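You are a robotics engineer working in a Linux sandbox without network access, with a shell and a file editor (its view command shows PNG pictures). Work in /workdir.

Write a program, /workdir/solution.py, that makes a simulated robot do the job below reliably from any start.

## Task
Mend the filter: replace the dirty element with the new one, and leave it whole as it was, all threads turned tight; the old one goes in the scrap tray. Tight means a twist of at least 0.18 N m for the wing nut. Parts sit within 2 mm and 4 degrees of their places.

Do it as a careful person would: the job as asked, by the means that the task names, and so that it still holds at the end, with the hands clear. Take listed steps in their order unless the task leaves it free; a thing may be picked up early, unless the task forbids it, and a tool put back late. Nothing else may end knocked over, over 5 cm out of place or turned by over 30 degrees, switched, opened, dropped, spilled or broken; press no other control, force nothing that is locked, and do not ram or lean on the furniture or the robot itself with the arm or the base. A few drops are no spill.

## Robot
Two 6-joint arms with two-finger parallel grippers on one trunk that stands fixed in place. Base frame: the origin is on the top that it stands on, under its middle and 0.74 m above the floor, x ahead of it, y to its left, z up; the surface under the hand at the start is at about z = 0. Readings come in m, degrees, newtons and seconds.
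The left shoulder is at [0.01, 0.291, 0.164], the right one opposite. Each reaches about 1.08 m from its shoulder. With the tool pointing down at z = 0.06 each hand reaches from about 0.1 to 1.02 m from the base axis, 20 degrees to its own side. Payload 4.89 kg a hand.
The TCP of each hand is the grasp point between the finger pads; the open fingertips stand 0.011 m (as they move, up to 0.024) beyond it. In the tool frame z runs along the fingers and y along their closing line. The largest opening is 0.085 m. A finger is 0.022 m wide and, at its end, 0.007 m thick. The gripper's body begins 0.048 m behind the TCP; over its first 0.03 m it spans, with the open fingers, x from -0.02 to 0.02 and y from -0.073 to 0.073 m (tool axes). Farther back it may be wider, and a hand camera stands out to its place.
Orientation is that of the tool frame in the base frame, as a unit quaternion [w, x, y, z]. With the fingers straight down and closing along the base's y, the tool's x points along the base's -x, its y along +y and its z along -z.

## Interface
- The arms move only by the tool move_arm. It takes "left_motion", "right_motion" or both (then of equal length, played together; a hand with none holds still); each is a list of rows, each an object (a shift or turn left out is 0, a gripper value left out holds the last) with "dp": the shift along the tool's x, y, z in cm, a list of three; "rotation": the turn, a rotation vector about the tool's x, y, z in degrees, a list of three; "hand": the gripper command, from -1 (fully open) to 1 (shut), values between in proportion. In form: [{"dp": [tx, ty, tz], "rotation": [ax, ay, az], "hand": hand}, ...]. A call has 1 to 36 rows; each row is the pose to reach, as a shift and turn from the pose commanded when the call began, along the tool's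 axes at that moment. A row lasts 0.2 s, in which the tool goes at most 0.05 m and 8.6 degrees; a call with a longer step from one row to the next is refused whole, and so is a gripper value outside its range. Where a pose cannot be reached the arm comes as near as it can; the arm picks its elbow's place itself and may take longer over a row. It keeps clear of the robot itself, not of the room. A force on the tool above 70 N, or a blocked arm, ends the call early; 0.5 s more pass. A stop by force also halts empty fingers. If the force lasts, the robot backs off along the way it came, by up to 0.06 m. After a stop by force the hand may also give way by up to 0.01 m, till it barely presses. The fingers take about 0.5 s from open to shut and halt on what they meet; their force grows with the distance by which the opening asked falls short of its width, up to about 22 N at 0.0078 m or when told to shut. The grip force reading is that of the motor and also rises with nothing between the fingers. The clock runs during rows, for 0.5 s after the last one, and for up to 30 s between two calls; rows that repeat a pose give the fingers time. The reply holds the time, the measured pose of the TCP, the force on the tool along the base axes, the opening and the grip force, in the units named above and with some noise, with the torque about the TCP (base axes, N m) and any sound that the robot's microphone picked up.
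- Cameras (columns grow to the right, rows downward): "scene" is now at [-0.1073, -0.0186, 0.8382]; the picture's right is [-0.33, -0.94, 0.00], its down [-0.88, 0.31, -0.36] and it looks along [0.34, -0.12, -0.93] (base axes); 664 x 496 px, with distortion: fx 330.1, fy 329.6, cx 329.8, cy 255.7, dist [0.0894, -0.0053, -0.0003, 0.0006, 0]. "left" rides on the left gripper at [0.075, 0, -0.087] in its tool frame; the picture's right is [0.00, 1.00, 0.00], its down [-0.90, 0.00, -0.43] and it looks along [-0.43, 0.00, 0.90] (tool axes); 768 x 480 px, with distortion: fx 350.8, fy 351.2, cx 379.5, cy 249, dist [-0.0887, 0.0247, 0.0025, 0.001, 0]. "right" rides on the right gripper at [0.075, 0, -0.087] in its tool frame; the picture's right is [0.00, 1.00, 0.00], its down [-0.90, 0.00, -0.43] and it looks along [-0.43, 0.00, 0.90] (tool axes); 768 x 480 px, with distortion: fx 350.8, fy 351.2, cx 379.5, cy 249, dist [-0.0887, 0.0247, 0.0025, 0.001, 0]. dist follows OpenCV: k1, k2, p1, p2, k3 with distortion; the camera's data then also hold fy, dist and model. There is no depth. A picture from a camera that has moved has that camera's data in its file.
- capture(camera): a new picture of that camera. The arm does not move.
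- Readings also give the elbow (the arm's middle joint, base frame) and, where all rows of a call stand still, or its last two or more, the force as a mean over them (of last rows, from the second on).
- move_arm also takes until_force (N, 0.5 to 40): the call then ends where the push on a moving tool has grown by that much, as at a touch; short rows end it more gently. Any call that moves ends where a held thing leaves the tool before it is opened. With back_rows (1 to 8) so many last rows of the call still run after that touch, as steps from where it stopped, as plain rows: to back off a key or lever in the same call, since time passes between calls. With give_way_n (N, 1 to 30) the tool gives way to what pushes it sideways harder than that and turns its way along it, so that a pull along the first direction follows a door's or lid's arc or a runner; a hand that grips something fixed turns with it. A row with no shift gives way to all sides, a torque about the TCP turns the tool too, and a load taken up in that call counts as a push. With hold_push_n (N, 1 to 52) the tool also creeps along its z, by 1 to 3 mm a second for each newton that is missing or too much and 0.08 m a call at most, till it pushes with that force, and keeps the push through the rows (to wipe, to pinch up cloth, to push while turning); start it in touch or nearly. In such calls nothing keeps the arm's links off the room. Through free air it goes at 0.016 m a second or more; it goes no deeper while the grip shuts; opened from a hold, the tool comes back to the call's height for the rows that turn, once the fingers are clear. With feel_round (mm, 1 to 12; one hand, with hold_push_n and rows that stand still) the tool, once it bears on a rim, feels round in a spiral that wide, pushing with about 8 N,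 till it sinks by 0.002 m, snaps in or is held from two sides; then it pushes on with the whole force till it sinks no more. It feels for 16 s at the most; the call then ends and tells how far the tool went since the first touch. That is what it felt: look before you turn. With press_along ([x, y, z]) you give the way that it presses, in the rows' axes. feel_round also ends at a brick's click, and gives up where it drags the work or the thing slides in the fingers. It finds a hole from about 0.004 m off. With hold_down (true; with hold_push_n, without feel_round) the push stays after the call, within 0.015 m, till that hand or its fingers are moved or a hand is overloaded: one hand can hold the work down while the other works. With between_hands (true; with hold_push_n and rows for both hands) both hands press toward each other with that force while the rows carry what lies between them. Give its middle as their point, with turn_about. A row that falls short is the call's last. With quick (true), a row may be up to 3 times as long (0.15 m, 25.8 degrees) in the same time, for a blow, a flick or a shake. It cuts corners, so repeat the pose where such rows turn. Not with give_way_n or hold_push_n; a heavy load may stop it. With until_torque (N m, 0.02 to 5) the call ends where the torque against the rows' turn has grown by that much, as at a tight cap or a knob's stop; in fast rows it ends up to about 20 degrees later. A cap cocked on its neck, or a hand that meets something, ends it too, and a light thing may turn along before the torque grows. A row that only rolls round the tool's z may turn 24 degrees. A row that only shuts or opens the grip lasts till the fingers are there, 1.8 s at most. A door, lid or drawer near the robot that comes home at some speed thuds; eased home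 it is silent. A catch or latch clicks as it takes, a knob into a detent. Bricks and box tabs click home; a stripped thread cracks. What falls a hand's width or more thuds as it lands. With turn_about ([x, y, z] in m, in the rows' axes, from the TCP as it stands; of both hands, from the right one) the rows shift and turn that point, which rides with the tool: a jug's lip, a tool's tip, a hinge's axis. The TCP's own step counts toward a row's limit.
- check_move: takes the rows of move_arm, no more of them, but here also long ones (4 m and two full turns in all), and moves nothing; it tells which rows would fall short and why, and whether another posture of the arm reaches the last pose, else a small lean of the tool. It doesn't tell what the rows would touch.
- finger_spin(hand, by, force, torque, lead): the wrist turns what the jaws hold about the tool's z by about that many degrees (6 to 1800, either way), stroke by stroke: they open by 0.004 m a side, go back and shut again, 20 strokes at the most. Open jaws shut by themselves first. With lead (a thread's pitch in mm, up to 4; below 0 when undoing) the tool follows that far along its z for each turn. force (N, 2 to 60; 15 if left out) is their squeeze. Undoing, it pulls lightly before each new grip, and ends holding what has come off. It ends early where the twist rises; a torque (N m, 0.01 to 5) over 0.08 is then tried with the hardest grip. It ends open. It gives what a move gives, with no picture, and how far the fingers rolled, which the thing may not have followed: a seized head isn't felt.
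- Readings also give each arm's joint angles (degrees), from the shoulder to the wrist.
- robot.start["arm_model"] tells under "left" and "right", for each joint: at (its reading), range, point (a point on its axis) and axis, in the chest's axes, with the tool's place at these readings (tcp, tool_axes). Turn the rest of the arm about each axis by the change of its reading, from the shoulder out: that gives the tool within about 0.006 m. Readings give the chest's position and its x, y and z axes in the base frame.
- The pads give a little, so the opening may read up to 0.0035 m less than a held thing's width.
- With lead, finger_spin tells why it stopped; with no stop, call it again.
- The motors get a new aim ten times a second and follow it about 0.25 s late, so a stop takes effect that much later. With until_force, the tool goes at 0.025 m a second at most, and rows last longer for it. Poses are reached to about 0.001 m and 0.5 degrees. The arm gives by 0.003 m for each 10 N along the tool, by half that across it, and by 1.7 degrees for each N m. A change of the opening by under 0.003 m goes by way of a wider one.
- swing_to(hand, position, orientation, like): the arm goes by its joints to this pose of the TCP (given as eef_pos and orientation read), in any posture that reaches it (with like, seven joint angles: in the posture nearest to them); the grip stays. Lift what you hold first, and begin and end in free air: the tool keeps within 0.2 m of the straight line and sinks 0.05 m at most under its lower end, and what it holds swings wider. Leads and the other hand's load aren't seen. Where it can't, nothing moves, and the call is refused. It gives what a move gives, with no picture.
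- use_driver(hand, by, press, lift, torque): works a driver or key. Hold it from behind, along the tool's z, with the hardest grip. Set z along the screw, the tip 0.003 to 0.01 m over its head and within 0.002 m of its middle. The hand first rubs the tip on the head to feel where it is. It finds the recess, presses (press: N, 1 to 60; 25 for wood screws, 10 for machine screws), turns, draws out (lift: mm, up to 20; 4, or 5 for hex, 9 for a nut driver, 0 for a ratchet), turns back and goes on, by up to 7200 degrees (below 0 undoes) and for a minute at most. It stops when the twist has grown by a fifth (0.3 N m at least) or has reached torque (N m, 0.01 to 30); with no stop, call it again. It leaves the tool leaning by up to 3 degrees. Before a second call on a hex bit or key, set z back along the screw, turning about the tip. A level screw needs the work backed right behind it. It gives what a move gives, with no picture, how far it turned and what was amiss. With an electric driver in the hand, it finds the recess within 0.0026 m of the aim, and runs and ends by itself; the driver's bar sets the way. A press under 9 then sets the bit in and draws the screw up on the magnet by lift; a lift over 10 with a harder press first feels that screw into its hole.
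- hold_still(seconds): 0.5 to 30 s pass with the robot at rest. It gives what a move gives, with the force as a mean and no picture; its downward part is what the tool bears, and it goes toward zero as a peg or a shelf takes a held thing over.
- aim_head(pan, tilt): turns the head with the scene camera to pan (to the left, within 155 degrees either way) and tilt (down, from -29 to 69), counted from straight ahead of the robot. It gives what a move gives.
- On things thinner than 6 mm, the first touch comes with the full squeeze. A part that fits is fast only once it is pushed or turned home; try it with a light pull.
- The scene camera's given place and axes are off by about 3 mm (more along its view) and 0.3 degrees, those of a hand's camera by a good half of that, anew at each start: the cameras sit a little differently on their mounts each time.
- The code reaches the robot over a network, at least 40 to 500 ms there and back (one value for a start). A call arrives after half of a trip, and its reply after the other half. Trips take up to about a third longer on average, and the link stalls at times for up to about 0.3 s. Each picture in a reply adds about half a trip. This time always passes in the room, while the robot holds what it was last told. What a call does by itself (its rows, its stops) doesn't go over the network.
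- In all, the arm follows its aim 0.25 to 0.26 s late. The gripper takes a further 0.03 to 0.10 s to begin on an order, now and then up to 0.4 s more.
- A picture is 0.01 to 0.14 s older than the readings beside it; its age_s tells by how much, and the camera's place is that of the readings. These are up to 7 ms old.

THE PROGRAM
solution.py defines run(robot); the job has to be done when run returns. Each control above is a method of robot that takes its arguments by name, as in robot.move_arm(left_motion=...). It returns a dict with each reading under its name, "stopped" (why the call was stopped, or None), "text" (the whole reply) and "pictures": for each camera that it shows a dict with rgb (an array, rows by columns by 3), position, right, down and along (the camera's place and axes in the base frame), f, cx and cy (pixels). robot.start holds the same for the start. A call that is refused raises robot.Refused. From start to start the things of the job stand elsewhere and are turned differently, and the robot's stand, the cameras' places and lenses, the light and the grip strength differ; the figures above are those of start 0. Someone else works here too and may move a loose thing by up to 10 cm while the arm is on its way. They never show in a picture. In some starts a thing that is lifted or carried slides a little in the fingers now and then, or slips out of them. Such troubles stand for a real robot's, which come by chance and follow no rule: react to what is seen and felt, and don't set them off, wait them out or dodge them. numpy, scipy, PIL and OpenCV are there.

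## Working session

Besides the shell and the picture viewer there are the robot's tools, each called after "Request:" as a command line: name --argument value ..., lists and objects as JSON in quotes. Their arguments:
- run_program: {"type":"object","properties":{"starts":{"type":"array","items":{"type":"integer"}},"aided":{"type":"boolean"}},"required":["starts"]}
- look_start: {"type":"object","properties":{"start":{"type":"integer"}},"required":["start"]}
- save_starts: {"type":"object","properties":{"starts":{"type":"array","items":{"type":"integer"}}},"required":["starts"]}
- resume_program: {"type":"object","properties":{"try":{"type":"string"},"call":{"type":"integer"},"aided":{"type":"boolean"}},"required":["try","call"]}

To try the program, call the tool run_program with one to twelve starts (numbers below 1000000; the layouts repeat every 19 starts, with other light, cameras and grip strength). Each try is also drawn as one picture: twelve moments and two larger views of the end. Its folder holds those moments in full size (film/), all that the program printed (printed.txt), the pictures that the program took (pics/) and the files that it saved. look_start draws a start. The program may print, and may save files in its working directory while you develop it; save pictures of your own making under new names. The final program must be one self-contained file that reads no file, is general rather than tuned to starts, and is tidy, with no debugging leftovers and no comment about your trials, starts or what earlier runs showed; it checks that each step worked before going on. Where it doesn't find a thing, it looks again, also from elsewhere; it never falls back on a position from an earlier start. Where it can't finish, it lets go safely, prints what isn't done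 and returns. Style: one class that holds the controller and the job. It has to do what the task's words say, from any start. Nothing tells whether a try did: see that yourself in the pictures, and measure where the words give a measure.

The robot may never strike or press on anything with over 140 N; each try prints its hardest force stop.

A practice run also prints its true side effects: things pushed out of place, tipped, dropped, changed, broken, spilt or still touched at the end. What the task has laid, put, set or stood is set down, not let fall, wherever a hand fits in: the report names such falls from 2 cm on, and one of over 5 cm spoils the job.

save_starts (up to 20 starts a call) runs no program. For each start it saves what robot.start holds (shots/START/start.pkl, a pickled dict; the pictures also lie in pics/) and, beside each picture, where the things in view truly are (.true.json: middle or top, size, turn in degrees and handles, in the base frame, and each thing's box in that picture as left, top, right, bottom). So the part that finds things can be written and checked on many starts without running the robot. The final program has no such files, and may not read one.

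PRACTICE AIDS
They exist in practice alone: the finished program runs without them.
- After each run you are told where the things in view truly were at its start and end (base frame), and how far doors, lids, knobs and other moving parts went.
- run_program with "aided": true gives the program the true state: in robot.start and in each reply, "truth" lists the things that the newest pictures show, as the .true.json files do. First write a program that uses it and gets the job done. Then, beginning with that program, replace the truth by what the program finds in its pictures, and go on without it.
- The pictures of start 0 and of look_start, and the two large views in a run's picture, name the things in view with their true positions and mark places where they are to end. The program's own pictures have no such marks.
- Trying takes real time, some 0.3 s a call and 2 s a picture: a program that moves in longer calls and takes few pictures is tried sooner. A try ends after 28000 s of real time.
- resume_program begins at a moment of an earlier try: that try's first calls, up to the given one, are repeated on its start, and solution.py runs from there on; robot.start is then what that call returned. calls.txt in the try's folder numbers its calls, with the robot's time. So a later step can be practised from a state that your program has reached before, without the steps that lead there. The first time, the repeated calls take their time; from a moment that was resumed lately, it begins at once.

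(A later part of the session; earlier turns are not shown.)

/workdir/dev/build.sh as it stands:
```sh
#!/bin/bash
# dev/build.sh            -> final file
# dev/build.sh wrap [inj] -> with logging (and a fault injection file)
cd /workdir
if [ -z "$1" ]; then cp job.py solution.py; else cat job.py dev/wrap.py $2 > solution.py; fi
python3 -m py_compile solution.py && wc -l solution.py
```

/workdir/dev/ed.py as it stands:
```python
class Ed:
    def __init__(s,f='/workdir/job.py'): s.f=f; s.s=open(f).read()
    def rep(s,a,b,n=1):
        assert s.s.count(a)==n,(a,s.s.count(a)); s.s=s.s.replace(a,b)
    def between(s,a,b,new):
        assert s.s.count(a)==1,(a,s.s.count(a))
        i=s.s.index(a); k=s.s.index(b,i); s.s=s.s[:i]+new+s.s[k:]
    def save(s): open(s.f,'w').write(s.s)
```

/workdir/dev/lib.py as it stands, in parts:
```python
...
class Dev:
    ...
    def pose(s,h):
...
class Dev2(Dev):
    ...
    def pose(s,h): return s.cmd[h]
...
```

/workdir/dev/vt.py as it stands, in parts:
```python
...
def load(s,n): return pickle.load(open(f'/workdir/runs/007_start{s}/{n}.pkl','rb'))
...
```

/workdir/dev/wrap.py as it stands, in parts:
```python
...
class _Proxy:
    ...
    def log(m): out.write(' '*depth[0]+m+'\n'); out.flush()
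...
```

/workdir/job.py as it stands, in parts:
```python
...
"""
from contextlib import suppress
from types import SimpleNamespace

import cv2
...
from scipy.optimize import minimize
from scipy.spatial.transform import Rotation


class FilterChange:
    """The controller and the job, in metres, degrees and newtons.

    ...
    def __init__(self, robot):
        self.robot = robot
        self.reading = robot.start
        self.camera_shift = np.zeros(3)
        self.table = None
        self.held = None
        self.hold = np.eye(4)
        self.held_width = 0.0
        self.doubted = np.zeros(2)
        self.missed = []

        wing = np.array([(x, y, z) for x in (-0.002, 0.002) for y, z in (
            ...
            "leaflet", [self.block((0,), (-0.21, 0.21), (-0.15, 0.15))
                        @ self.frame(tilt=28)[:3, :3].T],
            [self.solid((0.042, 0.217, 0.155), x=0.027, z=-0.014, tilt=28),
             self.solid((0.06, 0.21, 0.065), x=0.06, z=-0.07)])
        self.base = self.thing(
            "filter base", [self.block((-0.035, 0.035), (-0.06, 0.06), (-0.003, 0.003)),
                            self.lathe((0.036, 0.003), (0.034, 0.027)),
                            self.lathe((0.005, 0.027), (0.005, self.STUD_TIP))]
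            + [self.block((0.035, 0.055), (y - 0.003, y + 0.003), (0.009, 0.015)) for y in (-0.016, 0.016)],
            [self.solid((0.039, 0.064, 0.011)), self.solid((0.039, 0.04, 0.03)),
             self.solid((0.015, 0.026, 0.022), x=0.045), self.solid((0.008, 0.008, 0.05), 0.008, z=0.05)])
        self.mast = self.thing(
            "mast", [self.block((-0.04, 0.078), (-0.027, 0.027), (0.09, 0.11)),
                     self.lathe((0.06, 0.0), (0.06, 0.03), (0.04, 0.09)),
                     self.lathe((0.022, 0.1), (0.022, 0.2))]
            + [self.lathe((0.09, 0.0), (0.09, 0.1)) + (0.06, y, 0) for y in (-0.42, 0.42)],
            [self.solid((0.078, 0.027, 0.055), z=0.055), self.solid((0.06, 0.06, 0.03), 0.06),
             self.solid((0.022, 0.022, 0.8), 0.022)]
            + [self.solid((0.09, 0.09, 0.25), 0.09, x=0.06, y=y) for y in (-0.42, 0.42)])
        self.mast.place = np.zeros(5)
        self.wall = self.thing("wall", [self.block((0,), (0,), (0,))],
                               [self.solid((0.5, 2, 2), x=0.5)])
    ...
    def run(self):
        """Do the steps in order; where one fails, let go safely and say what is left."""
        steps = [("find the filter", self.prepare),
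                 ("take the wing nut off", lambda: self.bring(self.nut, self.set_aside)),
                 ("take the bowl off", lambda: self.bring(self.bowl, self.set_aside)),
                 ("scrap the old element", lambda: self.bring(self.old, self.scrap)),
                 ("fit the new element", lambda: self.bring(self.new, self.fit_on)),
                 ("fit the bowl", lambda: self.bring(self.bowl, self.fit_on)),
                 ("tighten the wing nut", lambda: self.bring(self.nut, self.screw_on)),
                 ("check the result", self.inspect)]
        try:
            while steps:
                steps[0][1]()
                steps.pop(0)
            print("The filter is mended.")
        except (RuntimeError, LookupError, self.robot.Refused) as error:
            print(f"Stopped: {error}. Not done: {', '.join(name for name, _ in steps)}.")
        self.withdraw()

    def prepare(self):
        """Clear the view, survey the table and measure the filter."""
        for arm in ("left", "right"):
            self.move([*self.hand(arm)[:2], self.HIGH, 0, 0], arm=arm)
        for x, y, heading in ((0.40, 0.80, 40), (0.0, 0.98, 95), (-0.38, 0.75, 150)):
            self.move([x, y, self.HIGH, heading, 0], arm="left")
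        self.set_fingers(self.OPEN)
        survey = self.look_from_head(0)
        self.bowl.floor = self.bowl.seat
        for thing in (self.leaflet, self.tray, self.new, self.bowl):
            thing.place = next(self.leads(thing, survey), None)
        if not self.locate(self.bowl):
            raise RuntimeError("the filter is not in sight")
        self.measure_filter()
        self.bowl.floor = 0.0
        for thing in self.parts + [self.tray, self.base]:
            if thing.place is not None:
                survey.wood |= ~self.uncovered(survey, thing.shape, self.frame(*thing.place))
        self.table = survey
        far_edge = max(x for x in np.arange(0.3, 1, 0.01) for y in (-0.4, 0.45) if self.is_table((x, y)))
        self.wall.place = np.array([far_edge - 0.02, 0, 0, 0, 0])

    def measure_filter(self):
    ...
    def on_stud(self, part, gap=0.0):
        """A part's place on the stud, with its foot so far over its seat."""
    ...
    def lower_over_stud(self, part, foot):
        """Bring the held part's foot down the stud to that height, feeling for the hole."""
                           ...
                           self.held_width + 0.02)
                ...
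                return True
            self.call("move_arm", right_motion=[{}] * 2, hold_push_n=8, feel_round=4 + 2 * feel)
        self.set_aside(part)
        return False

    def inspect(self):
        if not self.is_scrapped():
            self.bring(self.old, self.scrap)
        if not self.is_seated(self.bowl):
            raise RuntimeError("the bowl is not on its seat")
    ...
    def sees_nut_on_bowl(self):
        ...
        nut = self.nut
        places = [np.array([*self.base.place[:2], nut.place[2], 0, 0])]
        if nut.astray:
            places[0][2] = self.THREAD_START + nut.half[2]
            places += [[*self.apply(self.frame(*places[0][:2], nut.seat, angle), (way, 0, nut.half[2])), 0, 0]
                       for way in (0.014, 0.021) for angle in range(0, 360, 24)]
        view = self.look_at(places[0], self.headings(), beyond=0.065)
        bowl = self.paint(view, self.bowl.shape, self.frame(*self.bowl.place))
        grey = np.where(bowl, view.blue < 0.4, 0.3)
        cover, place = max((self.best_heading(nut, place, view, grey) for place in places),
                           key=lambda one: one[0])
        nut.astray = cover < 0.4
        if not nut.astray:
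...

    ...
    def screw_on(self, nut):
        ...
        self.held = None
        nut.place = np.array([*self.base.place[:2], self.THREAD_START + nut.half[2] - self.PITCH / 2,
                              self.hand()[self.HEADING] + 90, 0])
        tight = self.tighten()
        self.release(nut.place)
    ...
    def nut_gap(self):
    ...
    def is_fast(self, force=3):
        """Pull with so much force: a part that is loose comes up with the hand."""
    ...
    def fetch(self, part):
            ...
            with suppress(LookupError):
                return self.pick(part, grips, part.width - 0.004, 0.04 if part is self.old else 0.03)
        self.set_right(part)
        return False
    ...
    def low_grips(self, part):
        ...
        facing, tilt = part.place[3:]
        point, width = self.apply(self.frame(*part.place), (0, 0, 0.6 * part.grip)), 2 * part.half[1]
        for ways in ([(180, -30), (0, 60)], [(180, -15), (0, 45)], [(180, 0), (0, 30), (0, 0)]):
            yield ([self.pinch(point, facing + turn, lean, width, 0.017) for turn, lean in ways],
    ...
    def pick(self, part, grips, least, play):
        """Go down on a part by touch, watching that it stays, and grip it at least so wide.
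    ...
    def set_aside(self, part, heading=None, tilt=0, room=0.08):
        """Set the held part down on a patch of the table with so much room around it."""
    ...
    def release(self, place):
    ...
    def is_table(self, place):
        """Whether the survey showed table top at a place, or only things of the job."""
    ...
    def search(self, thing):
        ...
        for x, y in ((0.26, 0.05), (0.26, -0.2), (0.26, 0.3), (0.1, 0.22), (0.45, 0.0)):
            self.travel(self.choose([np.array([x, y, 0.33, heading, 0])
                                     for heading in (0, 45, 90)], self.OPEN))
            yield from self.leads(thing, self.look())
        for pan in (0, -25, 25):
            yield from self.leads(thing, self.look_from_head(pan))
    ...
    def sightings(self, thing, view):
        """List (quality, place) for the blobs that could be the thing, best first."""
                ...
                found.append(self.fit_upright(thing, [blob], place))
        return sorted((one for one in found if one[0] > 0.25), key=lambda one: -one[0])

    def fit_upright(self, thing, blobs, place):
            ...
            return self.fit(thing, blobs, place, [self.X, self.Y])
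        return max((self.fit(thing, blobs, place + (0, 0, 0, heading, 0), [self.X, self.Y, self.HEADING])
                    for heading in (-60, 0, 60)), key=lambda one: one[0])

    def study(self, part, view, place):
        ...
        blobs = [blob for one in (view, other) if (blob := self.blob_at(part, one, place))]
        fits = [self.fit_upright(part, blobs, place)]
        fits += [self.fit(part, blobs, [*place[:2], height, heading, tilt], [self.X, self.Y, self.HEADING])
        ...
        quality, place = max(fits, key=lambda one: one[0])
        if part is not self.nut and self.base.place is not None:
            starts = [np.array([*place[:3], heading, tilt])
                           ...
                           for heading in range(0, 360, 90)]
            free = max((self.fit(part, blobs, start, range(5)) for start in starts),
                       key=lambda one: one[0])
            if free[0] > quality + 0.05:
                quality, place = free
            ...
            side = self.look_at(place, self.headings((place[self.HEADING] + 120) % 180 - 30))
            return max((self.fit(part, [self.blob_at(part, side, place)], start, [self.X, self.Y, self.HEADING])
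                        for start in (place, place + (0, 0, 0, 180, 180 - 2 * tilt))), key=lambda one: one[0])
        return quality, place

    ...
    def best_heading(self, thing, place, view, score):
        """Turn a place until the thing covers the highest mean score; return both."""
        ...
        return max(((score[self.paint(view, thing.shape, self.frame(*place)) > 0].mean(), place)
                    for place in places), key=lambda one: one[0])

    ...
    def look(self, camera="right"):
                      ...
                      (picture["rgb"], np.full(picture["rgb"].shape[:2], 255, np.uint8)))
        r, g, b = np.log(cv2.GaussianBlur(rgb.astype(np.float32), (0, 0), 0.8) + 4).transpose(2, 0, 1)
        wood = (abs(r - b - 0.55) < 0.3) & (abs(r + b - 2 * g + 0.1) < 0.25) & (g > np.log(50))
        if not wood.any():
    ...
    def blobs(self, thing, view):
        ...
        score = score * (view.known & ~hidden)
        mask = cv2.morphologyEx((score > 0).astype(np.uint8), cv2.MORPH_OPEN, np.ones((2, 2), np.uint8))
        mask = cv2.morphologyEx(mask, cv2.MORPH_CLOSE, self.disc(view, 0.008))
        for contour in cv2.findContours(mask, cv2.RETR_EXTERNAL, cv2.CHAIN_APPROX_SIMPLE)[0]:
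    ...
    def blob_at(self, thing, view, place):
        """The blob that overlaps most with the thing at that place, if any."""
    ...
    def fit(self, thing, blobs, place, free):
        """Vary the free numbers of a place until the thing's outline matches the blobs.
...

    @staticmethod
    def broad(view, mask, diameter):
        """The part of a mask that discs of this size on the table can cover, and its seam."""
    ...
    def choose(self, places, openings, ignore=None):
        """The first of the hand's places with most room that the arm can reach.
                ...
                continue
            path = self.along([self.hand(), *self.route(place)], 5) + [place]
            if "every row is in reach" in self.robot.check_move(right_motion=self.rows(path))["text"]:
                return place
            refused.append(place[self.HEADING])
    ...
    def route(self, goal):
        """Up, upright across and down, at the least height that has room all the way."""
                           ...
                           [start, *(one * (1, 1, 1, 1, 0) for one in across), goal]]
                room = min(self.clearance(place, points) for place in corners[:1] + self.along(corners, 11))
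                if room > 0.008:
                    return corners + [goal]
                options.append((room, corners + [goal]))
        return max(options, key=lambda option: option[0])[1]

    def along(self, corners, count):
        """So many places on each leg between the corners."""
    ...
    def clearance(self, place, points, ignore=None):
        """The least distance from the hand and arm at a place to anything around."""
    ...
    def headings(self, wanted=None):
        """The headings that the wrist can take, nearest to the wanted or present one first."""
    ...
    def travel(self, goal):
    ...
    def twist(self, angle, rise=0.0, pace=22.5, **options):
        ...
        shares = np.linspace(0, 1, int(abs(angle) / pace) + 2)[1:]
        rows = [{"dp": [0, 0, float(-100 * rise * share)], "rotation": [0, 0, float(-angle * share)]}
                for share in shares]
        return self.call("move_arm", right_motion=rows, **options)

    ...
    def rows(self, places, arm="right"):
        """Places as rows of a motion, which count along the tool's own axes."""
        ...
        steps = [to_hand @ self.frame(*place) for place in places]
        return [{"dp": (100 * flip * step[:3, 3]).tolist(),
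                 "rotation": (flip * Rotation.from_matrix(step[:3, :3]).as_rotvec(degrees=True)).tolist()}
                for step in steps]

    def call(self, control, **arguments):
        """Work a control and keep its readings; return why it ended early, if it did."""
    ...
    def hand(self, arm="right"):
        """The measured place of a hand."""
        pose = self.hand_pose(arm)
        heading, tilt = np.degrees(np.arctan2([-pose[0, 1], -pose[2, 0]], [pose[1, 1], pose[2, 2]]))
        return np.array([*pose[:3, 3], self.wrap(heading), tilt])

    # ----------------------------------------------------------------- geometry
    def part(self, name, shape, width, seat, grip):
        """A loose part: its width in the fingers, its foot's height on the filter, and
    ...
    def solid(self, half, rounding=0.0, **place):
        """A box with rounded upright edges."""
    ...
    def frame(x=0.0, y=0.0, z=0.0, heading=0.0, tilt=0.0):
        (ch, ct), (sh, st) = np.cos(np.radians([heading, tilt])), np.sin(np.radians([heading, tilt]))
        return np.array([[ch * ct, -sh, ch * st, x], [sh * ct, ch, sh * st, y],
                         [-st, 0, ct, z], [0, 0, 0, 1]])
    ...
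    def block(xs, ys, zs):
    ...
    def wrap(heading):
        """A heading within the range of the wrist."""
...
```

```bash
cd /workdir && cat > tmp/p.py <<'EOF'
import sys; sys.path.insert(0,'dev')
from ed import Ed
e=Ed()
e.rep('''            self.call("move_arm", right_motion=[{}] * 2, hold_push_n=8, feel_round=4 + 2 * feel)
        self.set_aside(part)
        return False
''','''            self.call("move_arm", right_motion=[{}] * 2, hold_push_n=8, feel_round=4 + 2 * feel)
        if self.is_fast(15):
            self.release(self.on_stud(part))
            part.astray = True
        else:
            self.set_aside(part)
        return False
''')
e.rep('''        except (RuntimeError, LookupError, self.robot.Refused) as error:''','''        except self.faults as error:''',2)
e.rep('''        self.reading = robot.start
''','''        self.faults = (RuntimeError, LookupError, ValueError, robot.Refused)
        self.reading = robot.start
''')
e.rep('''            + [self.block((0.035, 0.055), (y - 0.003, y + 0.003), (0.009, 0.015)) for y in (-0.016, 0.016)],
            [self.solid((0.039, 0.064, 0.011)), self.solid((0.039, 0.04, 0.03)),
             self.solid((0.015, 0.026, 0.022), x=0.045), self.solid((0.008, 0.008, 0.05), 0.008, z=0.05)])
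''','''            + [self.block((0.035, 0.055), (y - 0.003, y + 0.003), (0.009, 0.015))
               for y in (-0.016, 0.016)],
            [self.solid((0.039, 0.064, 0.011)), self.solid((0.039, 0.04, 0.03)),
             self.solid((0.015, 0.026, 0.022), x=0.045),
             self.solid((0.008, 0.008, 0.05), 0.008, z=0.05)])
''')
e.rep('''        far_edge = max(x for x in np.arange(0.3, 1, 0.01) for y in (-0.4, 0.45) if self.is_table((x, y)))
''','''        far_edge = max(x for x in np.arange(0.3, 1, 0.01) for y in (-0.4, 0.45)
                       if self.is_table((x, y)))
''')
e.rep('''        places = [np.array([*self.base.place[:2], nut.place[2], 0, 0])]
        if nut.astray:
            places[0][2] = self.THREAD_START + nut.half[2]
            places += [[*self.apply(self.frame(*places[0][:2], nut.seat, angle), (way, 0, nut.half[2])), 0, 0]
                       for way in (0.014, 0.021) for angle in range(0, 360, 24)]
''','''        places = [self.on_stud(nut, self.THREAD_START - nut.seat if nut.astray else self.nut_gap())]
        if nut.astray:
            places += [self.on_stud(nut) + (way * np.cos(angle), way * np.sin(angle), 0, 0, 0)
                       for way in (0.014, 0.021) for angle in np.radians(range(0, 360, 24))]
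''')
e.rep('''        nut.place = np.array([*self.base.place[:2], self.THREAD_START + nut.half[2] - self.PITCH / 2,
                              self.hand()[self.HEADING] + 90, 0])
''','''        nut.place = self.on_stud(nut, self.THREAD_START - nut.seat - self.PITCH / 2)
        nut.place[self.HEADING] = self.hand()[self.HEADING] + 90
''')
e.rep('''                return self.pick(part, grips, part.width - 0.004, 0.04 if part is self.old else 0.03)
''','''                play = 0.04 if part is self.old else 0.03
                return self.pick(part, grips, part.width - 0.004, play)
''')
e.rep('''        point, width = self.apply(self.frame(*part.place), (0, 0, 0.6 * part.grip)), 2 * part.half[1]
''','''        point = self.apply(self.frame(*part.place), (0, 0, 0.6 * part.grip))
        width = 2 * part.half[1]
''')
e.rep('''        return max((self.fit(thing, blobs, place + (0, 0, 0, heading, 0), [self.X, self.Y, self.HEADING])
                    for heading in (-60, 0, 60)), key=lambda one: one[0])
''','''        return self.best_fit(thing, blobs, [place + (0, 0, 0, turn, 0) for turn in (-60, 0, 60)])

    def best_fit(self, thing, blobs, starts, free=(X, Y, HEADING)):
        return max((self.fit(thing, blobs, start, free) for start in starts), key=FIRST)
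''')
e.between('''        fits = [self.fit_upright(part, blobs, place)]''','''        if part is not self.nut and self.base.place is not None:''',
'''        rests = [[*place[:2], height, heading, tilt]
                 for height, tilt in part.rests for heading in range(0, 360, 45)]
        quality, place = max(self.fit_upright(part, blobs, place),
                             self.best_fit(part, blobs, rests), key=FIRST)
''')
e.rep('''            free = max((self.fit(part, blobs, start, range(5)) for start in starts),
                       key=lambda one: one[0])
''','''            free = self.best_fit(part, blobs, starts, range(5))
''')
e.rep('''            return max((self.fit(part, [self.blob_at(part, side, place)], start, [self.X, self.Y, self.HEADING])
                        for start in (place, place + (0, 0, 0, 180, 180 - 2 * tilt))), key=lambda one: one[0])
''','''            return self.best_fit(part, [self.blob_at(part, side, place)],
                                 [place, place + (0, 0, 0, 180, 180 - 2 * tilt)])
''')
e.rep('''        self.travel(self.choose([
            np.array([*self.apply(self.frame(*place[:2], height, heading), (beyond, 0, 0)), heading, 0])
            for heading in headings or self.headings(0)], self.OPEN))
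''','''        self.travel(self.choose([self.shifted([*place[:2], height, heading, 0], (beyond, 0, 0))
                                 for heading in headings or self.headings(0)], self.OPEN))
''')
e.rep('''        r, g, b = np.log(cv2.GaussianBlur(rgb.astype(np.float32), (0, 0), 0.8) + 4).transpose(2, 0, 1)
''','''        r, g, b = cv2.split(np.log(cv2.GaussianBlur(rgb.astype(np.float32), (0, 0), 0.8) + 4))
''')
e.rep('''        mask = cv2.morphologyEx((score > 0).astype(np.uint8), cv2.MORPH_OPEN, np.ones((2, 2), np.uint8))
''','''        mask = cv2.morphologyEx(np.uint8(score > 0), cv2.MORPH_OPEN, np.ones((2, 2), np.uint8))
''')
e.rep('''            path = self.along([self.hand(), *self.route(place)], 5) + [place]
            if "every row is in reach" in self.robot.check_move(right_motion=self.rows(path))["text"]:
''','''            rows = self.rows(self.along([self.hand(), *self.route(place)], 5) + [place])
            if "every row is in reach" in self.robot.check_move(right_motion=rows)["text"]:
''')
e.rep('''                room = min(self.clearance(place, points) for place in corners[:1] + self.along(corners, 11))
''','''                room = min(self.clearance(place, points)
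                           for place in corners[:1] + self.along(corners, 11))
''')
e.rep('''        rows = [{"dp": [0, 0, float(-100 * rise * share)], "rotation": [0, 0, float(-angle * share)]}
                for share in shares]
''','''        rows = [{"dp": [0, 0, float(-100 * rise * share)],
                 "rotation": [0, 0, float(-angle * share)]} for share in shares]
''')
e.rep('''        return [{"dp": (100 * flip * step[:3, 3]).tolist(),
                 "rotation": (flip * Rotation.from_matrix(step[:3, :3]).as_rotvec(degrees=True)).tolist()}
                for step in steps]
''','''        turns = [Rotation.from_matrix(step[:3, :3]).as_rotvec(degrees=True) for step in steps]
        return [{"dp": (100 * flip * step[:3, 3]).tolist(), "rotation": (flip * turn).tolist()}
                for step, turn in zip(steps, turns)]
''')
e.rep('''        heading, tilt = np.degrees(np.arctan2([-pose[0, 1], -pose[2, 0]], [pose[1, 1], pose[2, 2]]))
        return np.array([*pose[:3, 3], self.wrap(heading), tilt])
''','''        heading, tilt = np.degrees(np.arctan2(-pose[[0, 2], [1, 0]], pose[[1, 2], [1, 2]]))
        return np.array([*pose[:3, 3], self.wrap(heading), tilt])
''') if False else None
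e.rep('''        (ch, ct), (sh, st) = np.cos(np.radians([heading, tilt])), np.sin(np.radians([heading, tilt]))
''','''        angles = np.radians([heading, tilt])
        (ch, ct), (sh, st) = np.cos(angles), np.sin(angles)
''')
e.rep('''    @staticmethod
    def apply(pose, points):''','''    def shifted(self, place, shift):
        """A place moved along its own axes."""
        return np.array([*self.apply(self.frame(*place), shift), *place[3:]])

    @staticmethod
    def apply(pose, points):''')
e.rep('''        cover, place = max((self.best_heading(nut, place, view, grey) for place in places),
                           key=lambda one: one[0])
''','''        cover, place = max((self.best_heading(nut, one, view, grey) for one in places), key=FIRST)
''')
e.rep('key=lambda one: -one[0])','key=FIRST, reverse=True)')
e.rep('''                    for place in places), key=lambda one: one[0])''','''                    for place in places), key=FIRST)''')
e.rep('key=lambda option: option[0])','key=FIRST)')
e.rep('''from contextlib import suppress
''','''from contextlib import suppress
from operator import itemgetter
''')
e.rep('''from scipy.spatial.transform import Rotation

''','''from scipy.spatial.transform import Rotation

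FIRST = itemgetter(0)

''')
e.save()
EOF
python3 tmp/p.py && dev/build.sh wrap && awk 'length>100{print FILENAME":"FNR": "length}' job.py; grep -n "lambda one" job.py; python3 -m pyflakes job.py 2>&1 | head; tail -3 dev/inj_slip.py; tail -3 dev/inj_topple.py; tail -3 dev/inj_loop.py
```

```text
1163 solution.py
581:            quality, place = max(self.sightings(thing, view), default=(0, guess), key=lambda one: (
python3.13: No module named pyflakes
        return call(control,**kw)
    job.call=call2
SEED=0
        return travel(goal)
    job.travel=travel2
SEED=1; COUNT=2; MARGIN=0.03; WHO=['wing nut','bowl']
        job.withdraw()
    job.run=run
SEED=1; COUNT=4; WHO='bowl'; RADIUS=(0.04,0.13); TILT=(30,60); ZS=(0.13,0.17)
```

```bash
cd /workdir && cat dev/inj_slip.py; grep -l "not in sight" runs/027_*/printed.txt; for f in $(grep -l "not in sight" runs/027_*/printed.txt); do d=$(dirname $f); echo $d; grep PIC $d/log.txt | tail -12 | cut -c1-150; done
```

```text
def inject(job,px,log,P=0.12,MAXN=4):
    rng=np.random.default_rng(int(abs(px.start['right_eef_pos'][0])*1e4)+SEED); call=job.call; n=[0]
    def call2(control,**kw):
        rows=kw.get('right_motion')
        if control=='move_arm' and job.held and rows and len(rows)>1 and 'dp' in rows[-1] and 'hold_push_n' not in kw and np.linalg.norm(rows[-1]['dp'])>2 and job.reading['right_gripper_width']>0.002 and n[0]<MAXN and rng.random()<(P*0.4 if 'until_force' in kw else P*1.5):
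            n[0]+=1; k=int(rng.integers(0,len(rows)-1)); w=min(job.reading['right_gripper_width']+0.014,0.085)
            rows=[dict(r) for r in rows]; rows[k]['hand']=1-2*w/0.085
            rows=(rows+[dict(rows[-1])]*3)[:k+3]; rows=[dict(r) for r in rows]+[dict(rows[-1],hand=1.0) for _ in range(3)]
            log('INJECT slip %s row %d'%(job.held.name,k)); print('inj',job.held.name,end='; ')
            call(control,right_motion=rows[:36]); job.reading['stopped']='stopped: the held thing left the tool'
            return job.reading['stopped']
        return call(control,**kw)
    job.call=call2
SEED=0
runs/027_start14/printed.txt
runs/027_start7/printed.txt
runs/027_start9/printed.txt
runs/027_start14
   PIC 16 right new[0.277, 0.167, 0.023] y-150 t0; filter[0.075, -0.036, 0.029] y151 t90; wing[0.171, 0.15, 0.011] y135 t0; dirty[0.185, 0.0, 0.059] y
   PIC 17 right new[0.277, 0.167, 0.023] y-150 t0; filter[0.075, -0.036, 0.029] y151 t90; wing[0.171, 0.15, 0.011] y135 t0; dirty[0.185, 0.0, 0.059] y
   PIC 18 right new[0.277, 0.167, 0.023] y-150 t0; filter[0.075, -0.036, 0.029] y151 t90; wing[0.171, 0.15, 0.011] y135 t0; scrap[0.217, -0.159, 0.013
   PIC 19 scene new[0.277, 0.167, 0.023] y-150 t0; filter[0.075, -0.036, 0.029] y151 t90; wing[0.171, 0.15, 0.011] y135 t0; dirty[0.185, 0.0, 0.059] y
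    PIC 20 right new[0.277, 0.167, 0.023] y-150 t0; filter[0.075, -0.036, 0.029] y151 t90; wing[0.171, 0.15, 0.011] y135 t0; dirty[0.185, 0.0, 0.059] 
    PIC 21 right new[0.277, 0.167, 0.023] y-150 t0; filter[0.075, -0.036, 0.029] y151 t90; wing[0.171, 0.15, 0.011] y135 t0; dirty[0.185, 0.0, 0.059] 
   PIC 22 scene new[0.277, 0.167, 0.023] y-150 t0; filter[0.075, -0.036, 0.029] y151 t90; wing[0.171, 0.15, 0.011] y135 t0; dirty[0.185, 0.0, 0.059] y
    PIC 23 right new[0.277, 0.167, 0.023] y-150 t0; filter[0.075, -0.036, 0.029] y151 t90; wing[0.171, 0.15, 0.011] y135 t0; dirty[0.185, 0.0, 0.059] 
    PIC 24 right new[0.277, 0.167, 0.023] y-150 t0; filter[0.075, -0.036, 0.029] y151 t90; wing[0.171, 0.15, 0.011] y135 t0; dirty[0.185, 0.0, 0.059] 
   PIC 25 scene new[0.277, 0.167, 0.023] y-150 t0; filter[0.075, -0.036, 0.029] y151 t90; wing[0.171, 0.15, 0.011] y135 t0; dirty[0.185, 0.0, 0.059] y
    PIC 26 right new[0.277, 0.167, 0.023] y-150 t0; filter[0.075, -0.036, 0.029] y151 t90; wing[0.171, 0.15, 0.011] y135 t0; dirty[0.185, 0.0, 0.059] 
    PIC 27 right new[0.277, 0.167, 0.023] y-150 t0; filter[0.075, -0.036, 0.029] y151 t90; wing[0.171, 0.15, 0.011] y135 t0; dirty[0.185, 0.0, 0.059] 
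runs/027_start7
    PIC 9 right new[0.163, 0.23, 0.023] y-46 t0; filter[0.349, -0.179, 0.03] y-90 t0; wing[0.29, 0.241, 0.011] y-45 t0; scrap[0.206, -0.136, 0.013] y-
   PIC 10 right new[0.163, 0.23, 0.023] y-46 t0; filter[-0.391, -1.114, -0.711] y-69 t90; wing[0.29, 0.241, 0.011] y-45 t0; dirty[0.235, 0.05, 0.059] 
    PIC 11 right new[0.163, 0.23, 0.023] y-46 t0; filter[-0.373, -1.158, -0.711] y112 t90; wing[0.29, 0.241, 0.011] y-45 t0; dirty[0.235, 0.05, 0.059]
    PIC 12 right new[0.163, 0.23, 0.023] y-46 t0; filter[-0.373, -1.158, -0.711] y112 t90; wing[0.29, 0.241, 0.011] y-45 t0; dirty[0.235, 0.05, 0.059]
   PIC 13 right new[0.163, 0.23, 0.023] y-46 t0; filter[-0.373, -1.158, -0.711] y112 t90; wing[0.29, 0.241, 0.011] y-45 t0; dirty[0.235, 0.05, 0.059] 
   PIC 14 right new[0.163, 0.23, 0.023] y-46 t0; filter[-0.373, -1.158, -0.711] y112 t90; wing[0.29, 0.241, 0.011] y-45 t0; dirty[0.235, 0.05, 0.059] 
   PIC 15 right new[0.163, 0.23, 0.023] y-46 t0; filter[-0.373, -1.158, -0.711] y112 t90; wing[0.29, 0.241, 0.011] y-45 t0; dirty[0.235, 0.05, 0.059] 
   PIC 16 right new[0.163, 0.23, 0.023] y-46 t0; filter[-0.373, -1.158, -0.711] y112 t90; wing[0.29, 0.241, 0.011] y-45 t0; dirty[0.235, 0.05, 0.059] 
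   PIC 17 right new[0.163, 0.23, 0.023] y-46 t0; filter[-0.373, -1.158, -0.711] y112 t90; wing[0.29, 0.241, 0.011] y-45 t0; scrap[0.206, -0.136, 0.013
   PIC 18 scene new[0.163, 0.23, 0.023] y-46 t0; filter[-0.373, -1.158, -0.711] y112 t90; wing[0.29, 0.241, 0.011] y-45 t0; dirty[0.235, 0.05, 0.059] 
   PIC 19 scene new[0.163, 0.23, 0.023] y-46 t0; filter[-0.373, -1.158, -0.711] y112 t90; wing[0.29, 0.241, 0.011] y-45 t0; dirty[0.235, 0.05, 0.059] 
   PIC 20 scene new[0.163, 0.23, 0.023] y-46 t0; wing[0.29, 0.241, 0.011] y-45 t0; dirty[0.235, 0.05, 0.059] y-90 t0;
runs/027_start9
    PIC 61 right new[0.339, 0.033, 0.023] y4 t0; filter[0.426, -0.297, 0.03] y-108 t0; wing[0.22, 0.135, 0.007] y36 t117; scrap[0.276, -0.129, 0.013] 
   PIC 62 right new[0.339, 0.033, 0.023] y4 t0; filter[0.721, 0.255, 0.029] y-179 t90; wing[0.22, 0.135, 0.007] y36 t117; dirty[0.235, 0.0, 0.059] y-9
    PIC 63 right new[0.339, 0.033, 0.023] y4 t0; filter[0.721, 0.255, 0.029] y-179 t90; wing[0.22, 0.135, 0.007] y36 t117; dirty[0.235, 0.0, 0.059] y-
    PIC 64 right new[0.339, 0.033, 0.023] y4 t0; filter[0.721, 0.255, 0.029] y-179 t90; wing[0.22, 0.135, 0.007] y36 t117; dirty[0.235, 0.0, 0.059] y-
   PIC 65 right new[0.339, 0.033, 0.023] y4 t0; filter[0.721, 0.255, 0.029] y-179 t90; wing[0.22, 0.135, 0.007] y36 t117; dirty[0.235, 0.0, 0.059] y-9
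   PIC 66 right new[0.339, 0.033, 0.023] y4 t0; filter[0.721, 0.255, 0.029] y-179 t90; wing[0.22, 0.135, 0.007] y36 t117; dirty[0.235, 0.0, 0.059] y-9
   PIC 67 right new[0.339, 0.033, 0.023] y4 t0; filter[0.721, 0.255, 0.029] y-179 t90; wing[0.22, 0.135, 0.007] y36 t117; dirty[0.235, 0.0, 0.059] y-9
   PIC 68 right new[0.339, 0.033, 0.023] y4 t0; filter[0.721, 0.255, 0.029] y-179 t90; wing[0.22, 0.135, 0.007] y36 t117; dirty[0.235, 0.0, 0.059] y-9
   PIC 69 right new[0.339, 0.033, 0.023] y4 t0; filter[0.721, 0.255, 0.029] y-179 t90; wing[0.22, 0.135, 0.007] y36 t117; scrap[0.276, -0.129, 0.013] 
   PIC 70 scene new[0.339, 0.033, 0.023] y4 t0; wing[0.22, 0.135, 0.007] y36 t117; dirty[0.235, 0.0, 0.059] y-90 t0;
   PIC 71 scene new[0.339, 0.033, 0.023] y4 t0; wing[0.22, 0.135, 0.007] y36 t117; dirty[0.235, 0.0, 0.059] y-90 t0;
   PIC 72 scene new[0.339, 0.033, 0.023] y4 t0; wing[0.22, 0.135, 0.007] y36 t117; dirty[0.235, 0.0, 0.059] y-90 t0;
```

```bash
cd /workdir && cat > tmp/p.py <<'EOF'
import sys; sys.path.insert(0,'dev')
from ed import Ed
e=Ed()
e.rep('f"the {part.name} is not in sight"','f"the {part.name} was not found within reach"')
e.rep('''            quality, place = max(self.sightings(thing, view), default=(0, guess), key=lambda one: (
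                one[0] - 2 * np.linalg.norm(one[1][:2] - guess[:2])))
''','''            quality, place = max(self.sightings(thing, view), default=(0, guess),
                                 key=lambda one: one[0] - 2 * np.hypot(*(one[1] - guess)[:2]))
''')
e.save()
EOF
python3 tmp/p.py && dev/build.sh wrap dev/inj_slip.py
```

```text
1179 solution.py
```

Request:
run_program --starts '[123,124,125,126,127,128,129,130,131,132,133,134]' --aided true

```text
start 123: the program ran to its end; ended at 805 s after 552 calls; force stops 0; side effects: none; picture: runs/030_start123/film.png
truly, at the start (base frame, m): new element middle [0.339, 0.033, 0.023], turned 4.0 degrees; filter bowl middle [0.235, 0.0, 0.06], turned -90.0 degrees; wing nut middle [0.235, 0.0, 0.101], turned -90.0 degrees; scrap tray top [0.276, -0.129, 0.004], turned -78.0 degrees; leaflet middle [0.546, 0.029, 0.133], turned -76.0 degrees; scrap tray middle [0.276, -0.129, 0.013], turned -78.0 degrees
truly, at the end (base frame, m): filter bowl middle [0.236, 0.0, 0.06], turned -91.0 degrees; wing nut middle [0.235, 0.0, 0.101], turned 98.0 degrees; dirty element middle [0.272, -0.126, 0.027], turned 120.0 degrees; scrap tray top [0.276, -0.129, 0.004], turned -78.0 degrees; scrap tray middle [0.276, -0.129, 0.013], turned -78.0 degrees; leaflet middle [0.546, 0.029, 0.133], turned -76.0 degrees
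inj wing nut; inj new element; inj new element; inj new element; The filter is mended.
{'LOST:wing nut': 1, 'LOST:new element': 3, 'lower_over_stud:new element': 2, 'is_seated:new element': 4, 'study:new element': 4, 'stays:new element': 1, 'pick:new element': 1} pics 43

start 124: the program ran to its end; ended at 1063 s after 589 calls; force stops 0; side effects: none; picture: runs/030_start124/film.png
truly, at the start (base frame, m): new element middle [0.113, 0.194, 0.023], turned -175.0 degrees; filter bowl middle [0.235, 0.1, 0.06], turned -90.0 degrees; wing nut middle [0.235, 0.1, 0.101], turned -90.0 degrees; scrap tray top [0.203, -0.04, 0.004], turned -100.0 degrees; leaflet middle [0.411, 0.227, 0.133], turned -83.0 degrees
truly, at the end (base frame, m): filter bowl middle [0.235, 0.1, 0.06], turned -96.0 degrees; wing nut middle [0.235, 0.1, 0.101], turned -88.0 degrees; dirty element middle [0.198, -0.044, 0.027], turned 98.0 degrees; scrap tray top [0.203, -0.04, 0.004], turned -100.0 degrees; leaflet middle [0.411, 0.227, 0.133], turned -83.0 degrees; scrap tray middle [0.203, -0.04, 0.013], turned -100.0 degrees
inj wing nut; inj old element; inj old element; inj new element; The filter is mended.
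{'LOST:wing nut': 1, 'study:wing nut': 1, 'put_down': 1, 'LOST:old element': 1, 'is_seated:old element': 1, 'LOST:new element': 1, 'lower_over_stud:new element': 1, 'is_seated:new element': 2, 'study:new element': 2} pics 50

start 125: the program ran to its end; ended at 861 s after 543 calls; force stops 0; side effects: none; picture: runs/030_start125/film.png
truly, at the start (base frame, m): new element middle [0.268, 0.182, 0.023], turned -146.0 degrees; filter bowl middle [0.235, 0.05, 0.06], turned -90.0 degrees; wing nut middle [0.235, 0.05, 0.101], turned -90.0 degrees; scrap tray top [0.218, -0.092, 0.004], turned -70.0 degrees; leaflet middle [0.533, 0.157, 0.133], turned -91.0 degrees
truly, at the end (base frame, m): filter bowl middle [0.234, 0.05, 0.06], turned -90.0 degrees; wing nut middle [0.235, 0.05, 0.101], turned 98.0 degrees; dirty element middle [0.211, -0.089, 0.027], turned 136.0 degrees; scrap tray top [0.218, -0.092, 0.004], turned -70.0 degrees; scrap tray middle [0.218, -0.092, 0.013], turned -70.0 degrees; leaflet middle [0.533, 0.157, 0.133], turned -91.0 degrees
inj new element; inj new element; The filter is mended.
{'LOST:wing nut': 1, 'LOST:new element': 2, 'lower_over_stud:new element': 2, 'is_seated:new element': 4, 'study:new element': 4, 'stays:new element': 1, 'pick:new element': 1} pics 42

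start 126: the program ran to its end; ended at 848 s after 596 calls; force stops 0; side effects: none; picture: runs/030_start126/film.png
truly, at the start (base frame, m): new element middle [0.098, 0.125, 0.023], turned 69.0 degrees; filter bowl middle [0.135, 0.0, 0.06], turned -90.0 degrees; wing nut middle [0.135, 0.0, 0.101], turned -90.0 degrees; scrap tray top [0.099, -0.152, 0.004], turned -113.0 degrees; leaflet middle [0.423, -0.112, 0.133], turned -75.0 degrees
truly, at the end (base frame, m): filter bowl middle [0.135, 0.0, 0.06], turned -151.0 degrees; wing nut middle [0.135, 0.0, 0.101], turned -85.0 degrees; dirty element middle [0.094, -0.154, 0.027], turned 120.0 degrees; scrap tray top [0.099, -0.152, 0.004], turned -113.0 degrees; scrap tray middle [0.099, -0.152, 0.013], turned -113.0 degrees; leaflet middle [0.423, -0.136, 0.133], turned -75.0 degrees
inj bowl; inj bowl; inj bowl; inj bowl; The filter is mended.
{'LOST:wing nut': 1, 'LOST:bowl': 4, 'put_down': 1, 'is_seated:bowl': 6, 'study:bowl': 6, 'stays:bowl': 1, 'pick:bowl': 1} pics 59

start 127: the program ran to its end; ended at 761 s after 456 calls; force stops 0; side effects: of old was dropped, not set down; picture: runs/030_start127/film.png
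truly, at the start (base frame, m): new element middle [0.217, 0.258, 0.023], turned 115.0 degrees; filter bowl middle [0.185, 0.1, 0.06], turned -90.0 degrees; wing nut middle [0.185, 0.1, 0.101], turned -90.0 degrees; scrap tray top [0.159, -0.117, 0.004], turned -120.0 degrees; leaflet middle [0.483, 0.116, 0.133], turned -110.0 degrees
truly, at the end (base frame, m): new element middle [0.185, 0.1, 0.059], turned 113.0 degrees; filter bowl middle [0.185, 0.1, 0.06], turned -86.0 degrees; wing nut middle [0.185, 0.1, 0.101], turned -80.0 degrees; dirty element middle [0.151, -0.117, 0.027], turned -89.0 degrees; scrap tray top [0.159, -0.117, 0.004], turned -120.0 degrees; scrap tray middle [0.159, -0.117, 0.013], turned -120.0 degrees; leaflet middle [0.483, 0.116, 0.133], turned -110.0 degrees
inj bowl; inj bowl; inj old element; inj new element; The filter is mended.
{'LOST:wing nut': 1, 'LOST:bowl': 1, 'LOST:old element': 1, 'is_seated:old element': 1, 'LOST:new element': 1, 'lower_over_stud:new element': 1, 'is_seated:new element': 1, 'study:new element': 1} pics 37

start 128: the program ran to its end; ended at 771 s after 474 calls; force stops 0; side effects: none; picture: runs/030_start128/film.png
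truly, at the start (base frame, m): new element middle [0.277, 0.167, 0.023], turned -150.0 degrees; filter bowl middle [0.185, 0.0, 0.06], turned -90.0 degrees; wing nut middle [0.185, 0.0, 0.101], turned -90.0 degrees; scrap tray top [0.217, -0.158, 0.004], turned -77.0 degrees; leaflet middle [0.474, -0.085, 0.133], turned -80.0 degrees
truly, at the end (base frame, m): filter bowl middle [0.186, 0.0, 0.06], turned -90.0 degrees; wing nut middle [0.185, 0.0, 0.101], turned 99.0 degrees; dirty element middle [0.213, -0.159, 0.027], turned 150.0 degrees; scrap tray top [0.217, -0.158, 0.004], turned -77.0 degrees; scrap tray middle [0.217, -0.158, 0.013], turned -77.0 degrees; leaflet middle [0.474, -0.085, 0.133], turned -80.0 degrees
inj bowl; inj bowl; inj wing nut; inj wing nut; The filter is mended.
{'LOST:wing nut': 1, 'lower_over_stud:wing nut': 1, 'screw_on:wing nut': 1, 'study:wing nut': 1} pics 29

start 129: the program ran to its end; ended at 834 s after 594 calls; force stops 0; side effects: none; picture: runs/030_start129/film.png
truly, at the start (base frame, m): new element middle [0.343, 0.133, 0.023], turned -96.0 degrees; filter bowl middle [0.235, 0.1, 0.06], turned -90.0 degrees; wing nut middle [0.235, 0.1, 0.101], turned -90.0 degrees; scrap tray top [0.279, -0.033, 0.004], turned -68.0 degrees; leaflet middle [0.565, 0.046, 0.133], turned -85.0 degrees; scrap tray middle [0.279, -0.033, 0.013], turned -68.0 degrees
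truly, at the end (base frame, m): new element middle [0.235, 0.1, 0.059], turned -96.0 degrees; filter bowl middle [0.234, 0.099, 0.06], turned -89.0 degrees; wing nut middle [0.235, 0.1, 0.101], turned 86.0 degrees; dirty element middle [0.277, -0.032, 0.027], turned -176.0 degrees; scrap tray top [0.279, -0.033, 0.004], turned -68.0 degrees; scrap tray middle [0.279, -0.033, 0.013], turned -68.0 degrees; leaflet middle [0.565, 0.046, 0.133], turned -85.0 degrees
inj wing nut; inj wing nut; inj wing nut; inj wing nut; The filter is mended.
{'LOST:wing nut': 6, 'study:wing nut': 6, 'put_down': 1, 'stays:wing nut': 1, 'pick:wing nut': 1} pics 55

start 130: the program ran to its end; ended at 723 s after 458 calls; force stops 0; side effects: none; picture: runs/030_start130/film.png
truly, at the start (base frame, m): new element middle [0.104, 0.133, 0.023], turned -69.0 degrees; filter bowl middle [0.235, 0.05, 0.06], turned -90.0 degrees; wing nut middle [0.235, 0.05, 0.101], turned -90.0 degrees; scrap tray top [0.317, -0.126, 0.004], turned -66.0 degrees; leaflet middle [0.561, 0.061, 0.133], turned -89.0 degrees; scrap tray middle [0.317, -0.126, 0.013], turned -66.0 degrees
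truly, at the end (base frame, m): filter bowl middle [0.236, 0.05, 0.06], turned -90.0 degrees; wing nut middle [0.235, 0.05, 0.101], turned -80.0 degrees; dirty element middle [0.313, -0.125, 0.027], turned -89.0 degrees; scrap tray top [0.317, -0.126, 0.004], turned -66.0 degrees; scrap tray middle [0.317, -0.126, 0.013], turned -66.0 degrees; leaflet middle [0.561, 0.061, 0.133], turned -89.0 degrees
inj old element; inj old element; inj old element; inj old element; The filter is mended.
{'LOST:old element': 4, 'is_seated:old element': 2} pics 40

start 131: the program ran to its end; ended at 1011 s after 634 calls; force stops 0; side effects: none; picture: runs/030_start131/film.png
truly, at the start (base frame, m): new element middle [0.202, 0.169, 0.023], turned 21.0 degrees; filter bowl middle [0.235, 0.05, 0.06], turned -90.0 degrees; wing nut middle [0.235, 0.05, 0.101], turned -90.0 degrees; scrap tray top [0.308, -0.146, 0.004], turned -95.0 degrees; leaflet middle [0.525, -0.09, 0.133], turned -102.0 degrees; scrap tray middle [0.308, -0.146, 0.013], turned -95.0 degrees
truly, at the end (base frame, m): filter bowl middle [0.235, 0.05, 0.06], turned -123.0 degrees; wing nut middle [0.235, 0.05, 0.101], turned -87.0 degrees; dirty element middle [0.303, -0.145, 0.027], turned 135.0 degrees; scrap tray top [0.308, -0.146, 0.004], turned -95.0 degrees; scrap tray middle [0.308, -0.146, 0.013], turned -95.0 degrees; leaflet middle [0.525, -0.09, 0.133], turned -102.0 degrees
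inj bowl; inj bowl; inj bowl; inj bowl; The filter is mended.
{'LOST:bowl': 4, 'lower_over_stud:bowl': 1, 'is_seated:bowl': 5, 'study:bowl': 5} pics 59

start 132: the program ran to its end; ended at 766 s after 475 calls; force stops 0; side effects: none; picture: runs/030_start132/film.png
truly, at the start (base frame, m): new element middle [0.16, 0.172, 0.023], turned 46.0 degrees; filter bowl middle [0.185, 0.05, 0.06], turned -90.0 degrees; wing nut middle [0.185, 0.05, 0.101], turned -90.0 degrees; scrap tray top [0.202, -0.123, 0.004], turned -109.0 degrees; leaflet middle [0.452, 0.096, 0.133], turned -80.0 degrees; scrap tray middle [0.202, -0.123, 0.013], turned -109.0 degrees
truly, at the end (base frame, m): filter bowl middle [0.185, 0.049, 0.06], turned -91.0 degrees; wing nut middle [0.185, 0.05, 0.101], turned -89.0 degrees; dirty element middle [0.199, -0.126, 0.027], turned -105.0 degrees; scrap tray top [0.202, -0.123, 0.004], turned -109.0 degrees; scrap tray middle [0.202, -0.123, 0.013], turned -109.0 degrees; leaflet middle [0.452, 0.096, 0.133], turned -80.0 degrees
inj old element; inj old element; inj bowl; inj bowl; The filter is mended.
{'LOST:old element': 2, 'LOST:bowl': 2, 'lower_over_stud:bowl': 2, 'is_seated:bowl': 2, 'study:bowl': 2} pics 38

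start 133: the program ran to its end; ended at 658 s after 422 calls; force stops 0; side effects: none; picture: runs/030_start133/film.png
truly, at the start (base frame, m): new element middle [0.136, 0.101, 0.023], turned 9.0 degrees; filter bowl middle [0.185, 0.0, 0.06], turned -90.0 degrees; wing nut middle [0.185, 0.0, 0.101], turned -90.0 degrees; scrap tray top [0.109, -0.164, 0.004], turned -56.0 degrees; leaflet middle [0.42, 0.047, 0.133], turned -107.0 degrees
truly, at the end (base frame, m): filter bowl middle [0.185, 0.0, 0.06], turned -85.0 degrees; wing nut middle [0.185, 0.0, 0.101], turned 86.0 degrees; dirty element middle [0.102, -0.162, 0.027], turned -90.0 degrees; scrap tray top [0.109, -0.164, 0.004], turned -56.0 degrees; leaflet middle [0.42, 0.047, 0.133], turned -107.0 degrees; scrap tray middle [0.109, -0.164, 0.013], turned -56.0 degrees
inj old element; The filter is mended.
{'LOST:old element': 1} pics 26

start 134: the program ran to its end; ended at 695 s after 478 calls; force stops 0; side effects: none; picture: runs/030_start134/film.png
truly, at the start (base frame, m): new element middle [0.31, 0.202, 0.023], turned 136.0 degrees; filter bowl middle [0.185, 0.1, 0.06], turned -90.0 degrees; wing nut middle [0.185, 0.1, 0.101], turned -90.0 degrees; scrap tray top [0.186, -0.133, 0.004], turned -53.0 degrees; leaflet middle [0.491, 0.103, 0.133], turned -87.0 degrees
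truly, at the end (base frame, m): new element middle [0.185, 0.1, 0.059], turned 137.0 degrees; filter bowl middle [0.184, 0.1, 0.06], turned -91.0 degrees; wing nut middle [0.185, 0.1, 0.101], turned 96.0 degrees; dirty element middle [0.186, -0.133, 0.027], turned 150.0 degrees; scrap tray top [0.186, -0.133, 0.004], turned -53.0 degrees; scrap tray middle [0.186, -0.133, 0.013], turned -53.0 degrees; leaflet middle [0.491, 0.103, 0.133], turned -87.0 degrees
inj wing nut; inj wing nut; inj wing nut; The filter is mended.
{'LOST:wing nut': 3, 'study:wing nut': 2, 'lower_over_stud:wing nut': 2, 'screw_on:wing nut': 2} pics 36
```

```bash
cd /workdir && l=$(grep -n "INJECT slip old" runs/030_start127/log.txt | head -1 | cut -d: -f1); sed -n "$((l-4)),$((l+62))p" runs/030_start127/log.txt | grep -v "fit \|examine" | sed 's/new\[[^;]*;//; s/filter\[[^;]*;//; s/wing\[[^;]*;//' | cut -c1-135; python3 - <<'EOF'
import pickle,glob
p=None
for f in sorted(glob.glob('/workdir/runs/030_start126/v*.pkl')):
    d=pickle.load(open(f,'rb'))
    for o in d['truth'] or []:
        if o['name']=='leaflet' and o['centre']!=p: p=o['centre']; print(f[-8:],p,d['state']['t'])
EOF
```

```text
  < locate True [0.1542 -0.1169 0.0125 61 0]
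  INJECT slip old element row 1
  . #170 move t311.4 [0.1550 -0.1167 0.0750 -0 -0] w0.0003 f17 F[0.6, 0.9, -0.1] Tz0.01   thud
  LOST old element
 < scrap False
 > fetch old element
  > is_seated old element
   . #171 move t313.1 [0.1550 -0.1167 0.0749 -0 -0] w0.0853 f0 F[-0.9, -0.5, 0.4] Tz-0.04   
   . #173 move t315.1 [0.1548 -0.1157 0.1444 -0 -0] w0.0853 f0 F[-0.2, -0.4, -0.2] Tz-0.04   
   . #174 move t317.3 [0.1844 0.0995 0.1445 0 -0] w0.0853 f0 F[-0.6, 0.3, 0.5] Tz-0.01   
   PIC 10 right    dirty[0.157, -0.116, 0.027] y-90 t0; scrap[0.159, -0.117, 0.013] y-120 t0;
  < is_seated False
  > locate old element
    . #177 move t320.7 [0.1546 -0.1168 0.1460 0 -0] w0.0853 f0 F[-0.6, -0.2, 0.0] Tz0.02   
    PIC 11 right    dirty[0.157, -0.116, 0.027] y-90 t0; scrap[0.159, -0.117, 0.013] y-120 t0;
  < locate True [0.1601 -0.1152 0.0225 0 0]
  > pick old element <20> 0.041 0.04
   . #180 move t323.5 [0.1604 -0.1158 0.0773 0 0] w0.0853 f0 F[0.4, 1.2, -0.6] Tz0.04   
   > stays old element
    PIC 12 right    dirty[0.157, -0.116, 0.027] y-90 t0; scrap[0.159, -0.117, 0.013] y-120 t0;
   < stays True
   . #182 move t327.2 [0.1605 -0.1155 0.0397 0 -0] w0.0853 f0 F[0.6, 0.9, -0.2] Tz0.00 {'until_force': 5}  
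   > stays old element
    PIC 13 right    dirty[0.157, -0.116, 0.027] y-90 t0; scrap[0.159, -0.117, 0.013] y-120 t0;
   < stays True
   . #184 move t329.9 [0.1605 -0.1155 0.0398 0 -0] w0.0448 f21 F[-0.5, -0.1, 0.2] Tz-0.01   
   . #185 move t332.4 [0.1601 -0.1156 0.0467 0 -0] w0.0448 f21 F[0.2, 0.5, 0.3] Tz-0.02 {'until_force': 25}  
  < pick True
 < fetch True cpu1.5
 > scrap old element
  > locate scrap tray
    . #187 move t334.7 [0.1545 -0.1169 0.1674 0 -0] w0.0448 f21 F[-0.2, -0.1, -0.2] Tz-0.01   
    PIC 14 right    dirty[0.151, -0.117, 0.138] y-89 t1; scrap[0.159, -0.117, 0.013] y-120 t0;
  < locate True [0.1542 -0.1173 0.0125 60 0]
  . #190 move t337.5 [0.1550 -0.1170 0.0754 -0 0] w0.0448 f21 F[-0.1, 0.2, -0.4] Tz0.01   
  > stays scrap tray
   PIC 15 right    dirty[0.152, -0.117, 0.047] y-89 t1; scrap[0.159, -0.117, 0.013] y-120 t0;
  < stays True
  > put_down [0.1546 -0.1173 0.0398 0 0]
   . #192 move t340.4 [0.1543 -0.1169 0.0554 0 0] w0.0448 f20 F[-0.3, 0.0, 0.7] Tz-0.01 {'until_force': 4} stopped in row 6 (right hand
   . #193 move t341.6 [0.1543 -0.1168 0.0554 0 0] w0.0448 f20 F[-0.3, 0.1, 0.8] Tz-0.03 {'until_force': 3} stopped in row 2 (right hand
   . #194 move t342.8 [0.1543 -0.1168 0.0554 0 -0] w0.0648 f0 F[0.1, -0.6, 0.7] Tz0.02   
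   . #195 move t344.5 [0.1548 -0.1173 0.1454 0 -0] w0.0648 f0 F[0.3, -0.3, 0.3] Tz-0.02   
  < put_down True
  > is_scrapped 
   > locate scrap tray
     . #196 move t345.7 [0.1549 -0.1172 0.1453 0 0] w0.0851 f0 F[0.0, -0.4, 0.2] Tz0.03   
     PIC 16 right    dirty[0.151, -0.117, 0.027] y-89 t0; scrap[0.159, -0.117, 0.013] y-120 t0;
v001.pkl [0.423, -0.112, 0.133] 16.0
v021.pkl [0.423, -0.136, 0.133] 332.9
```

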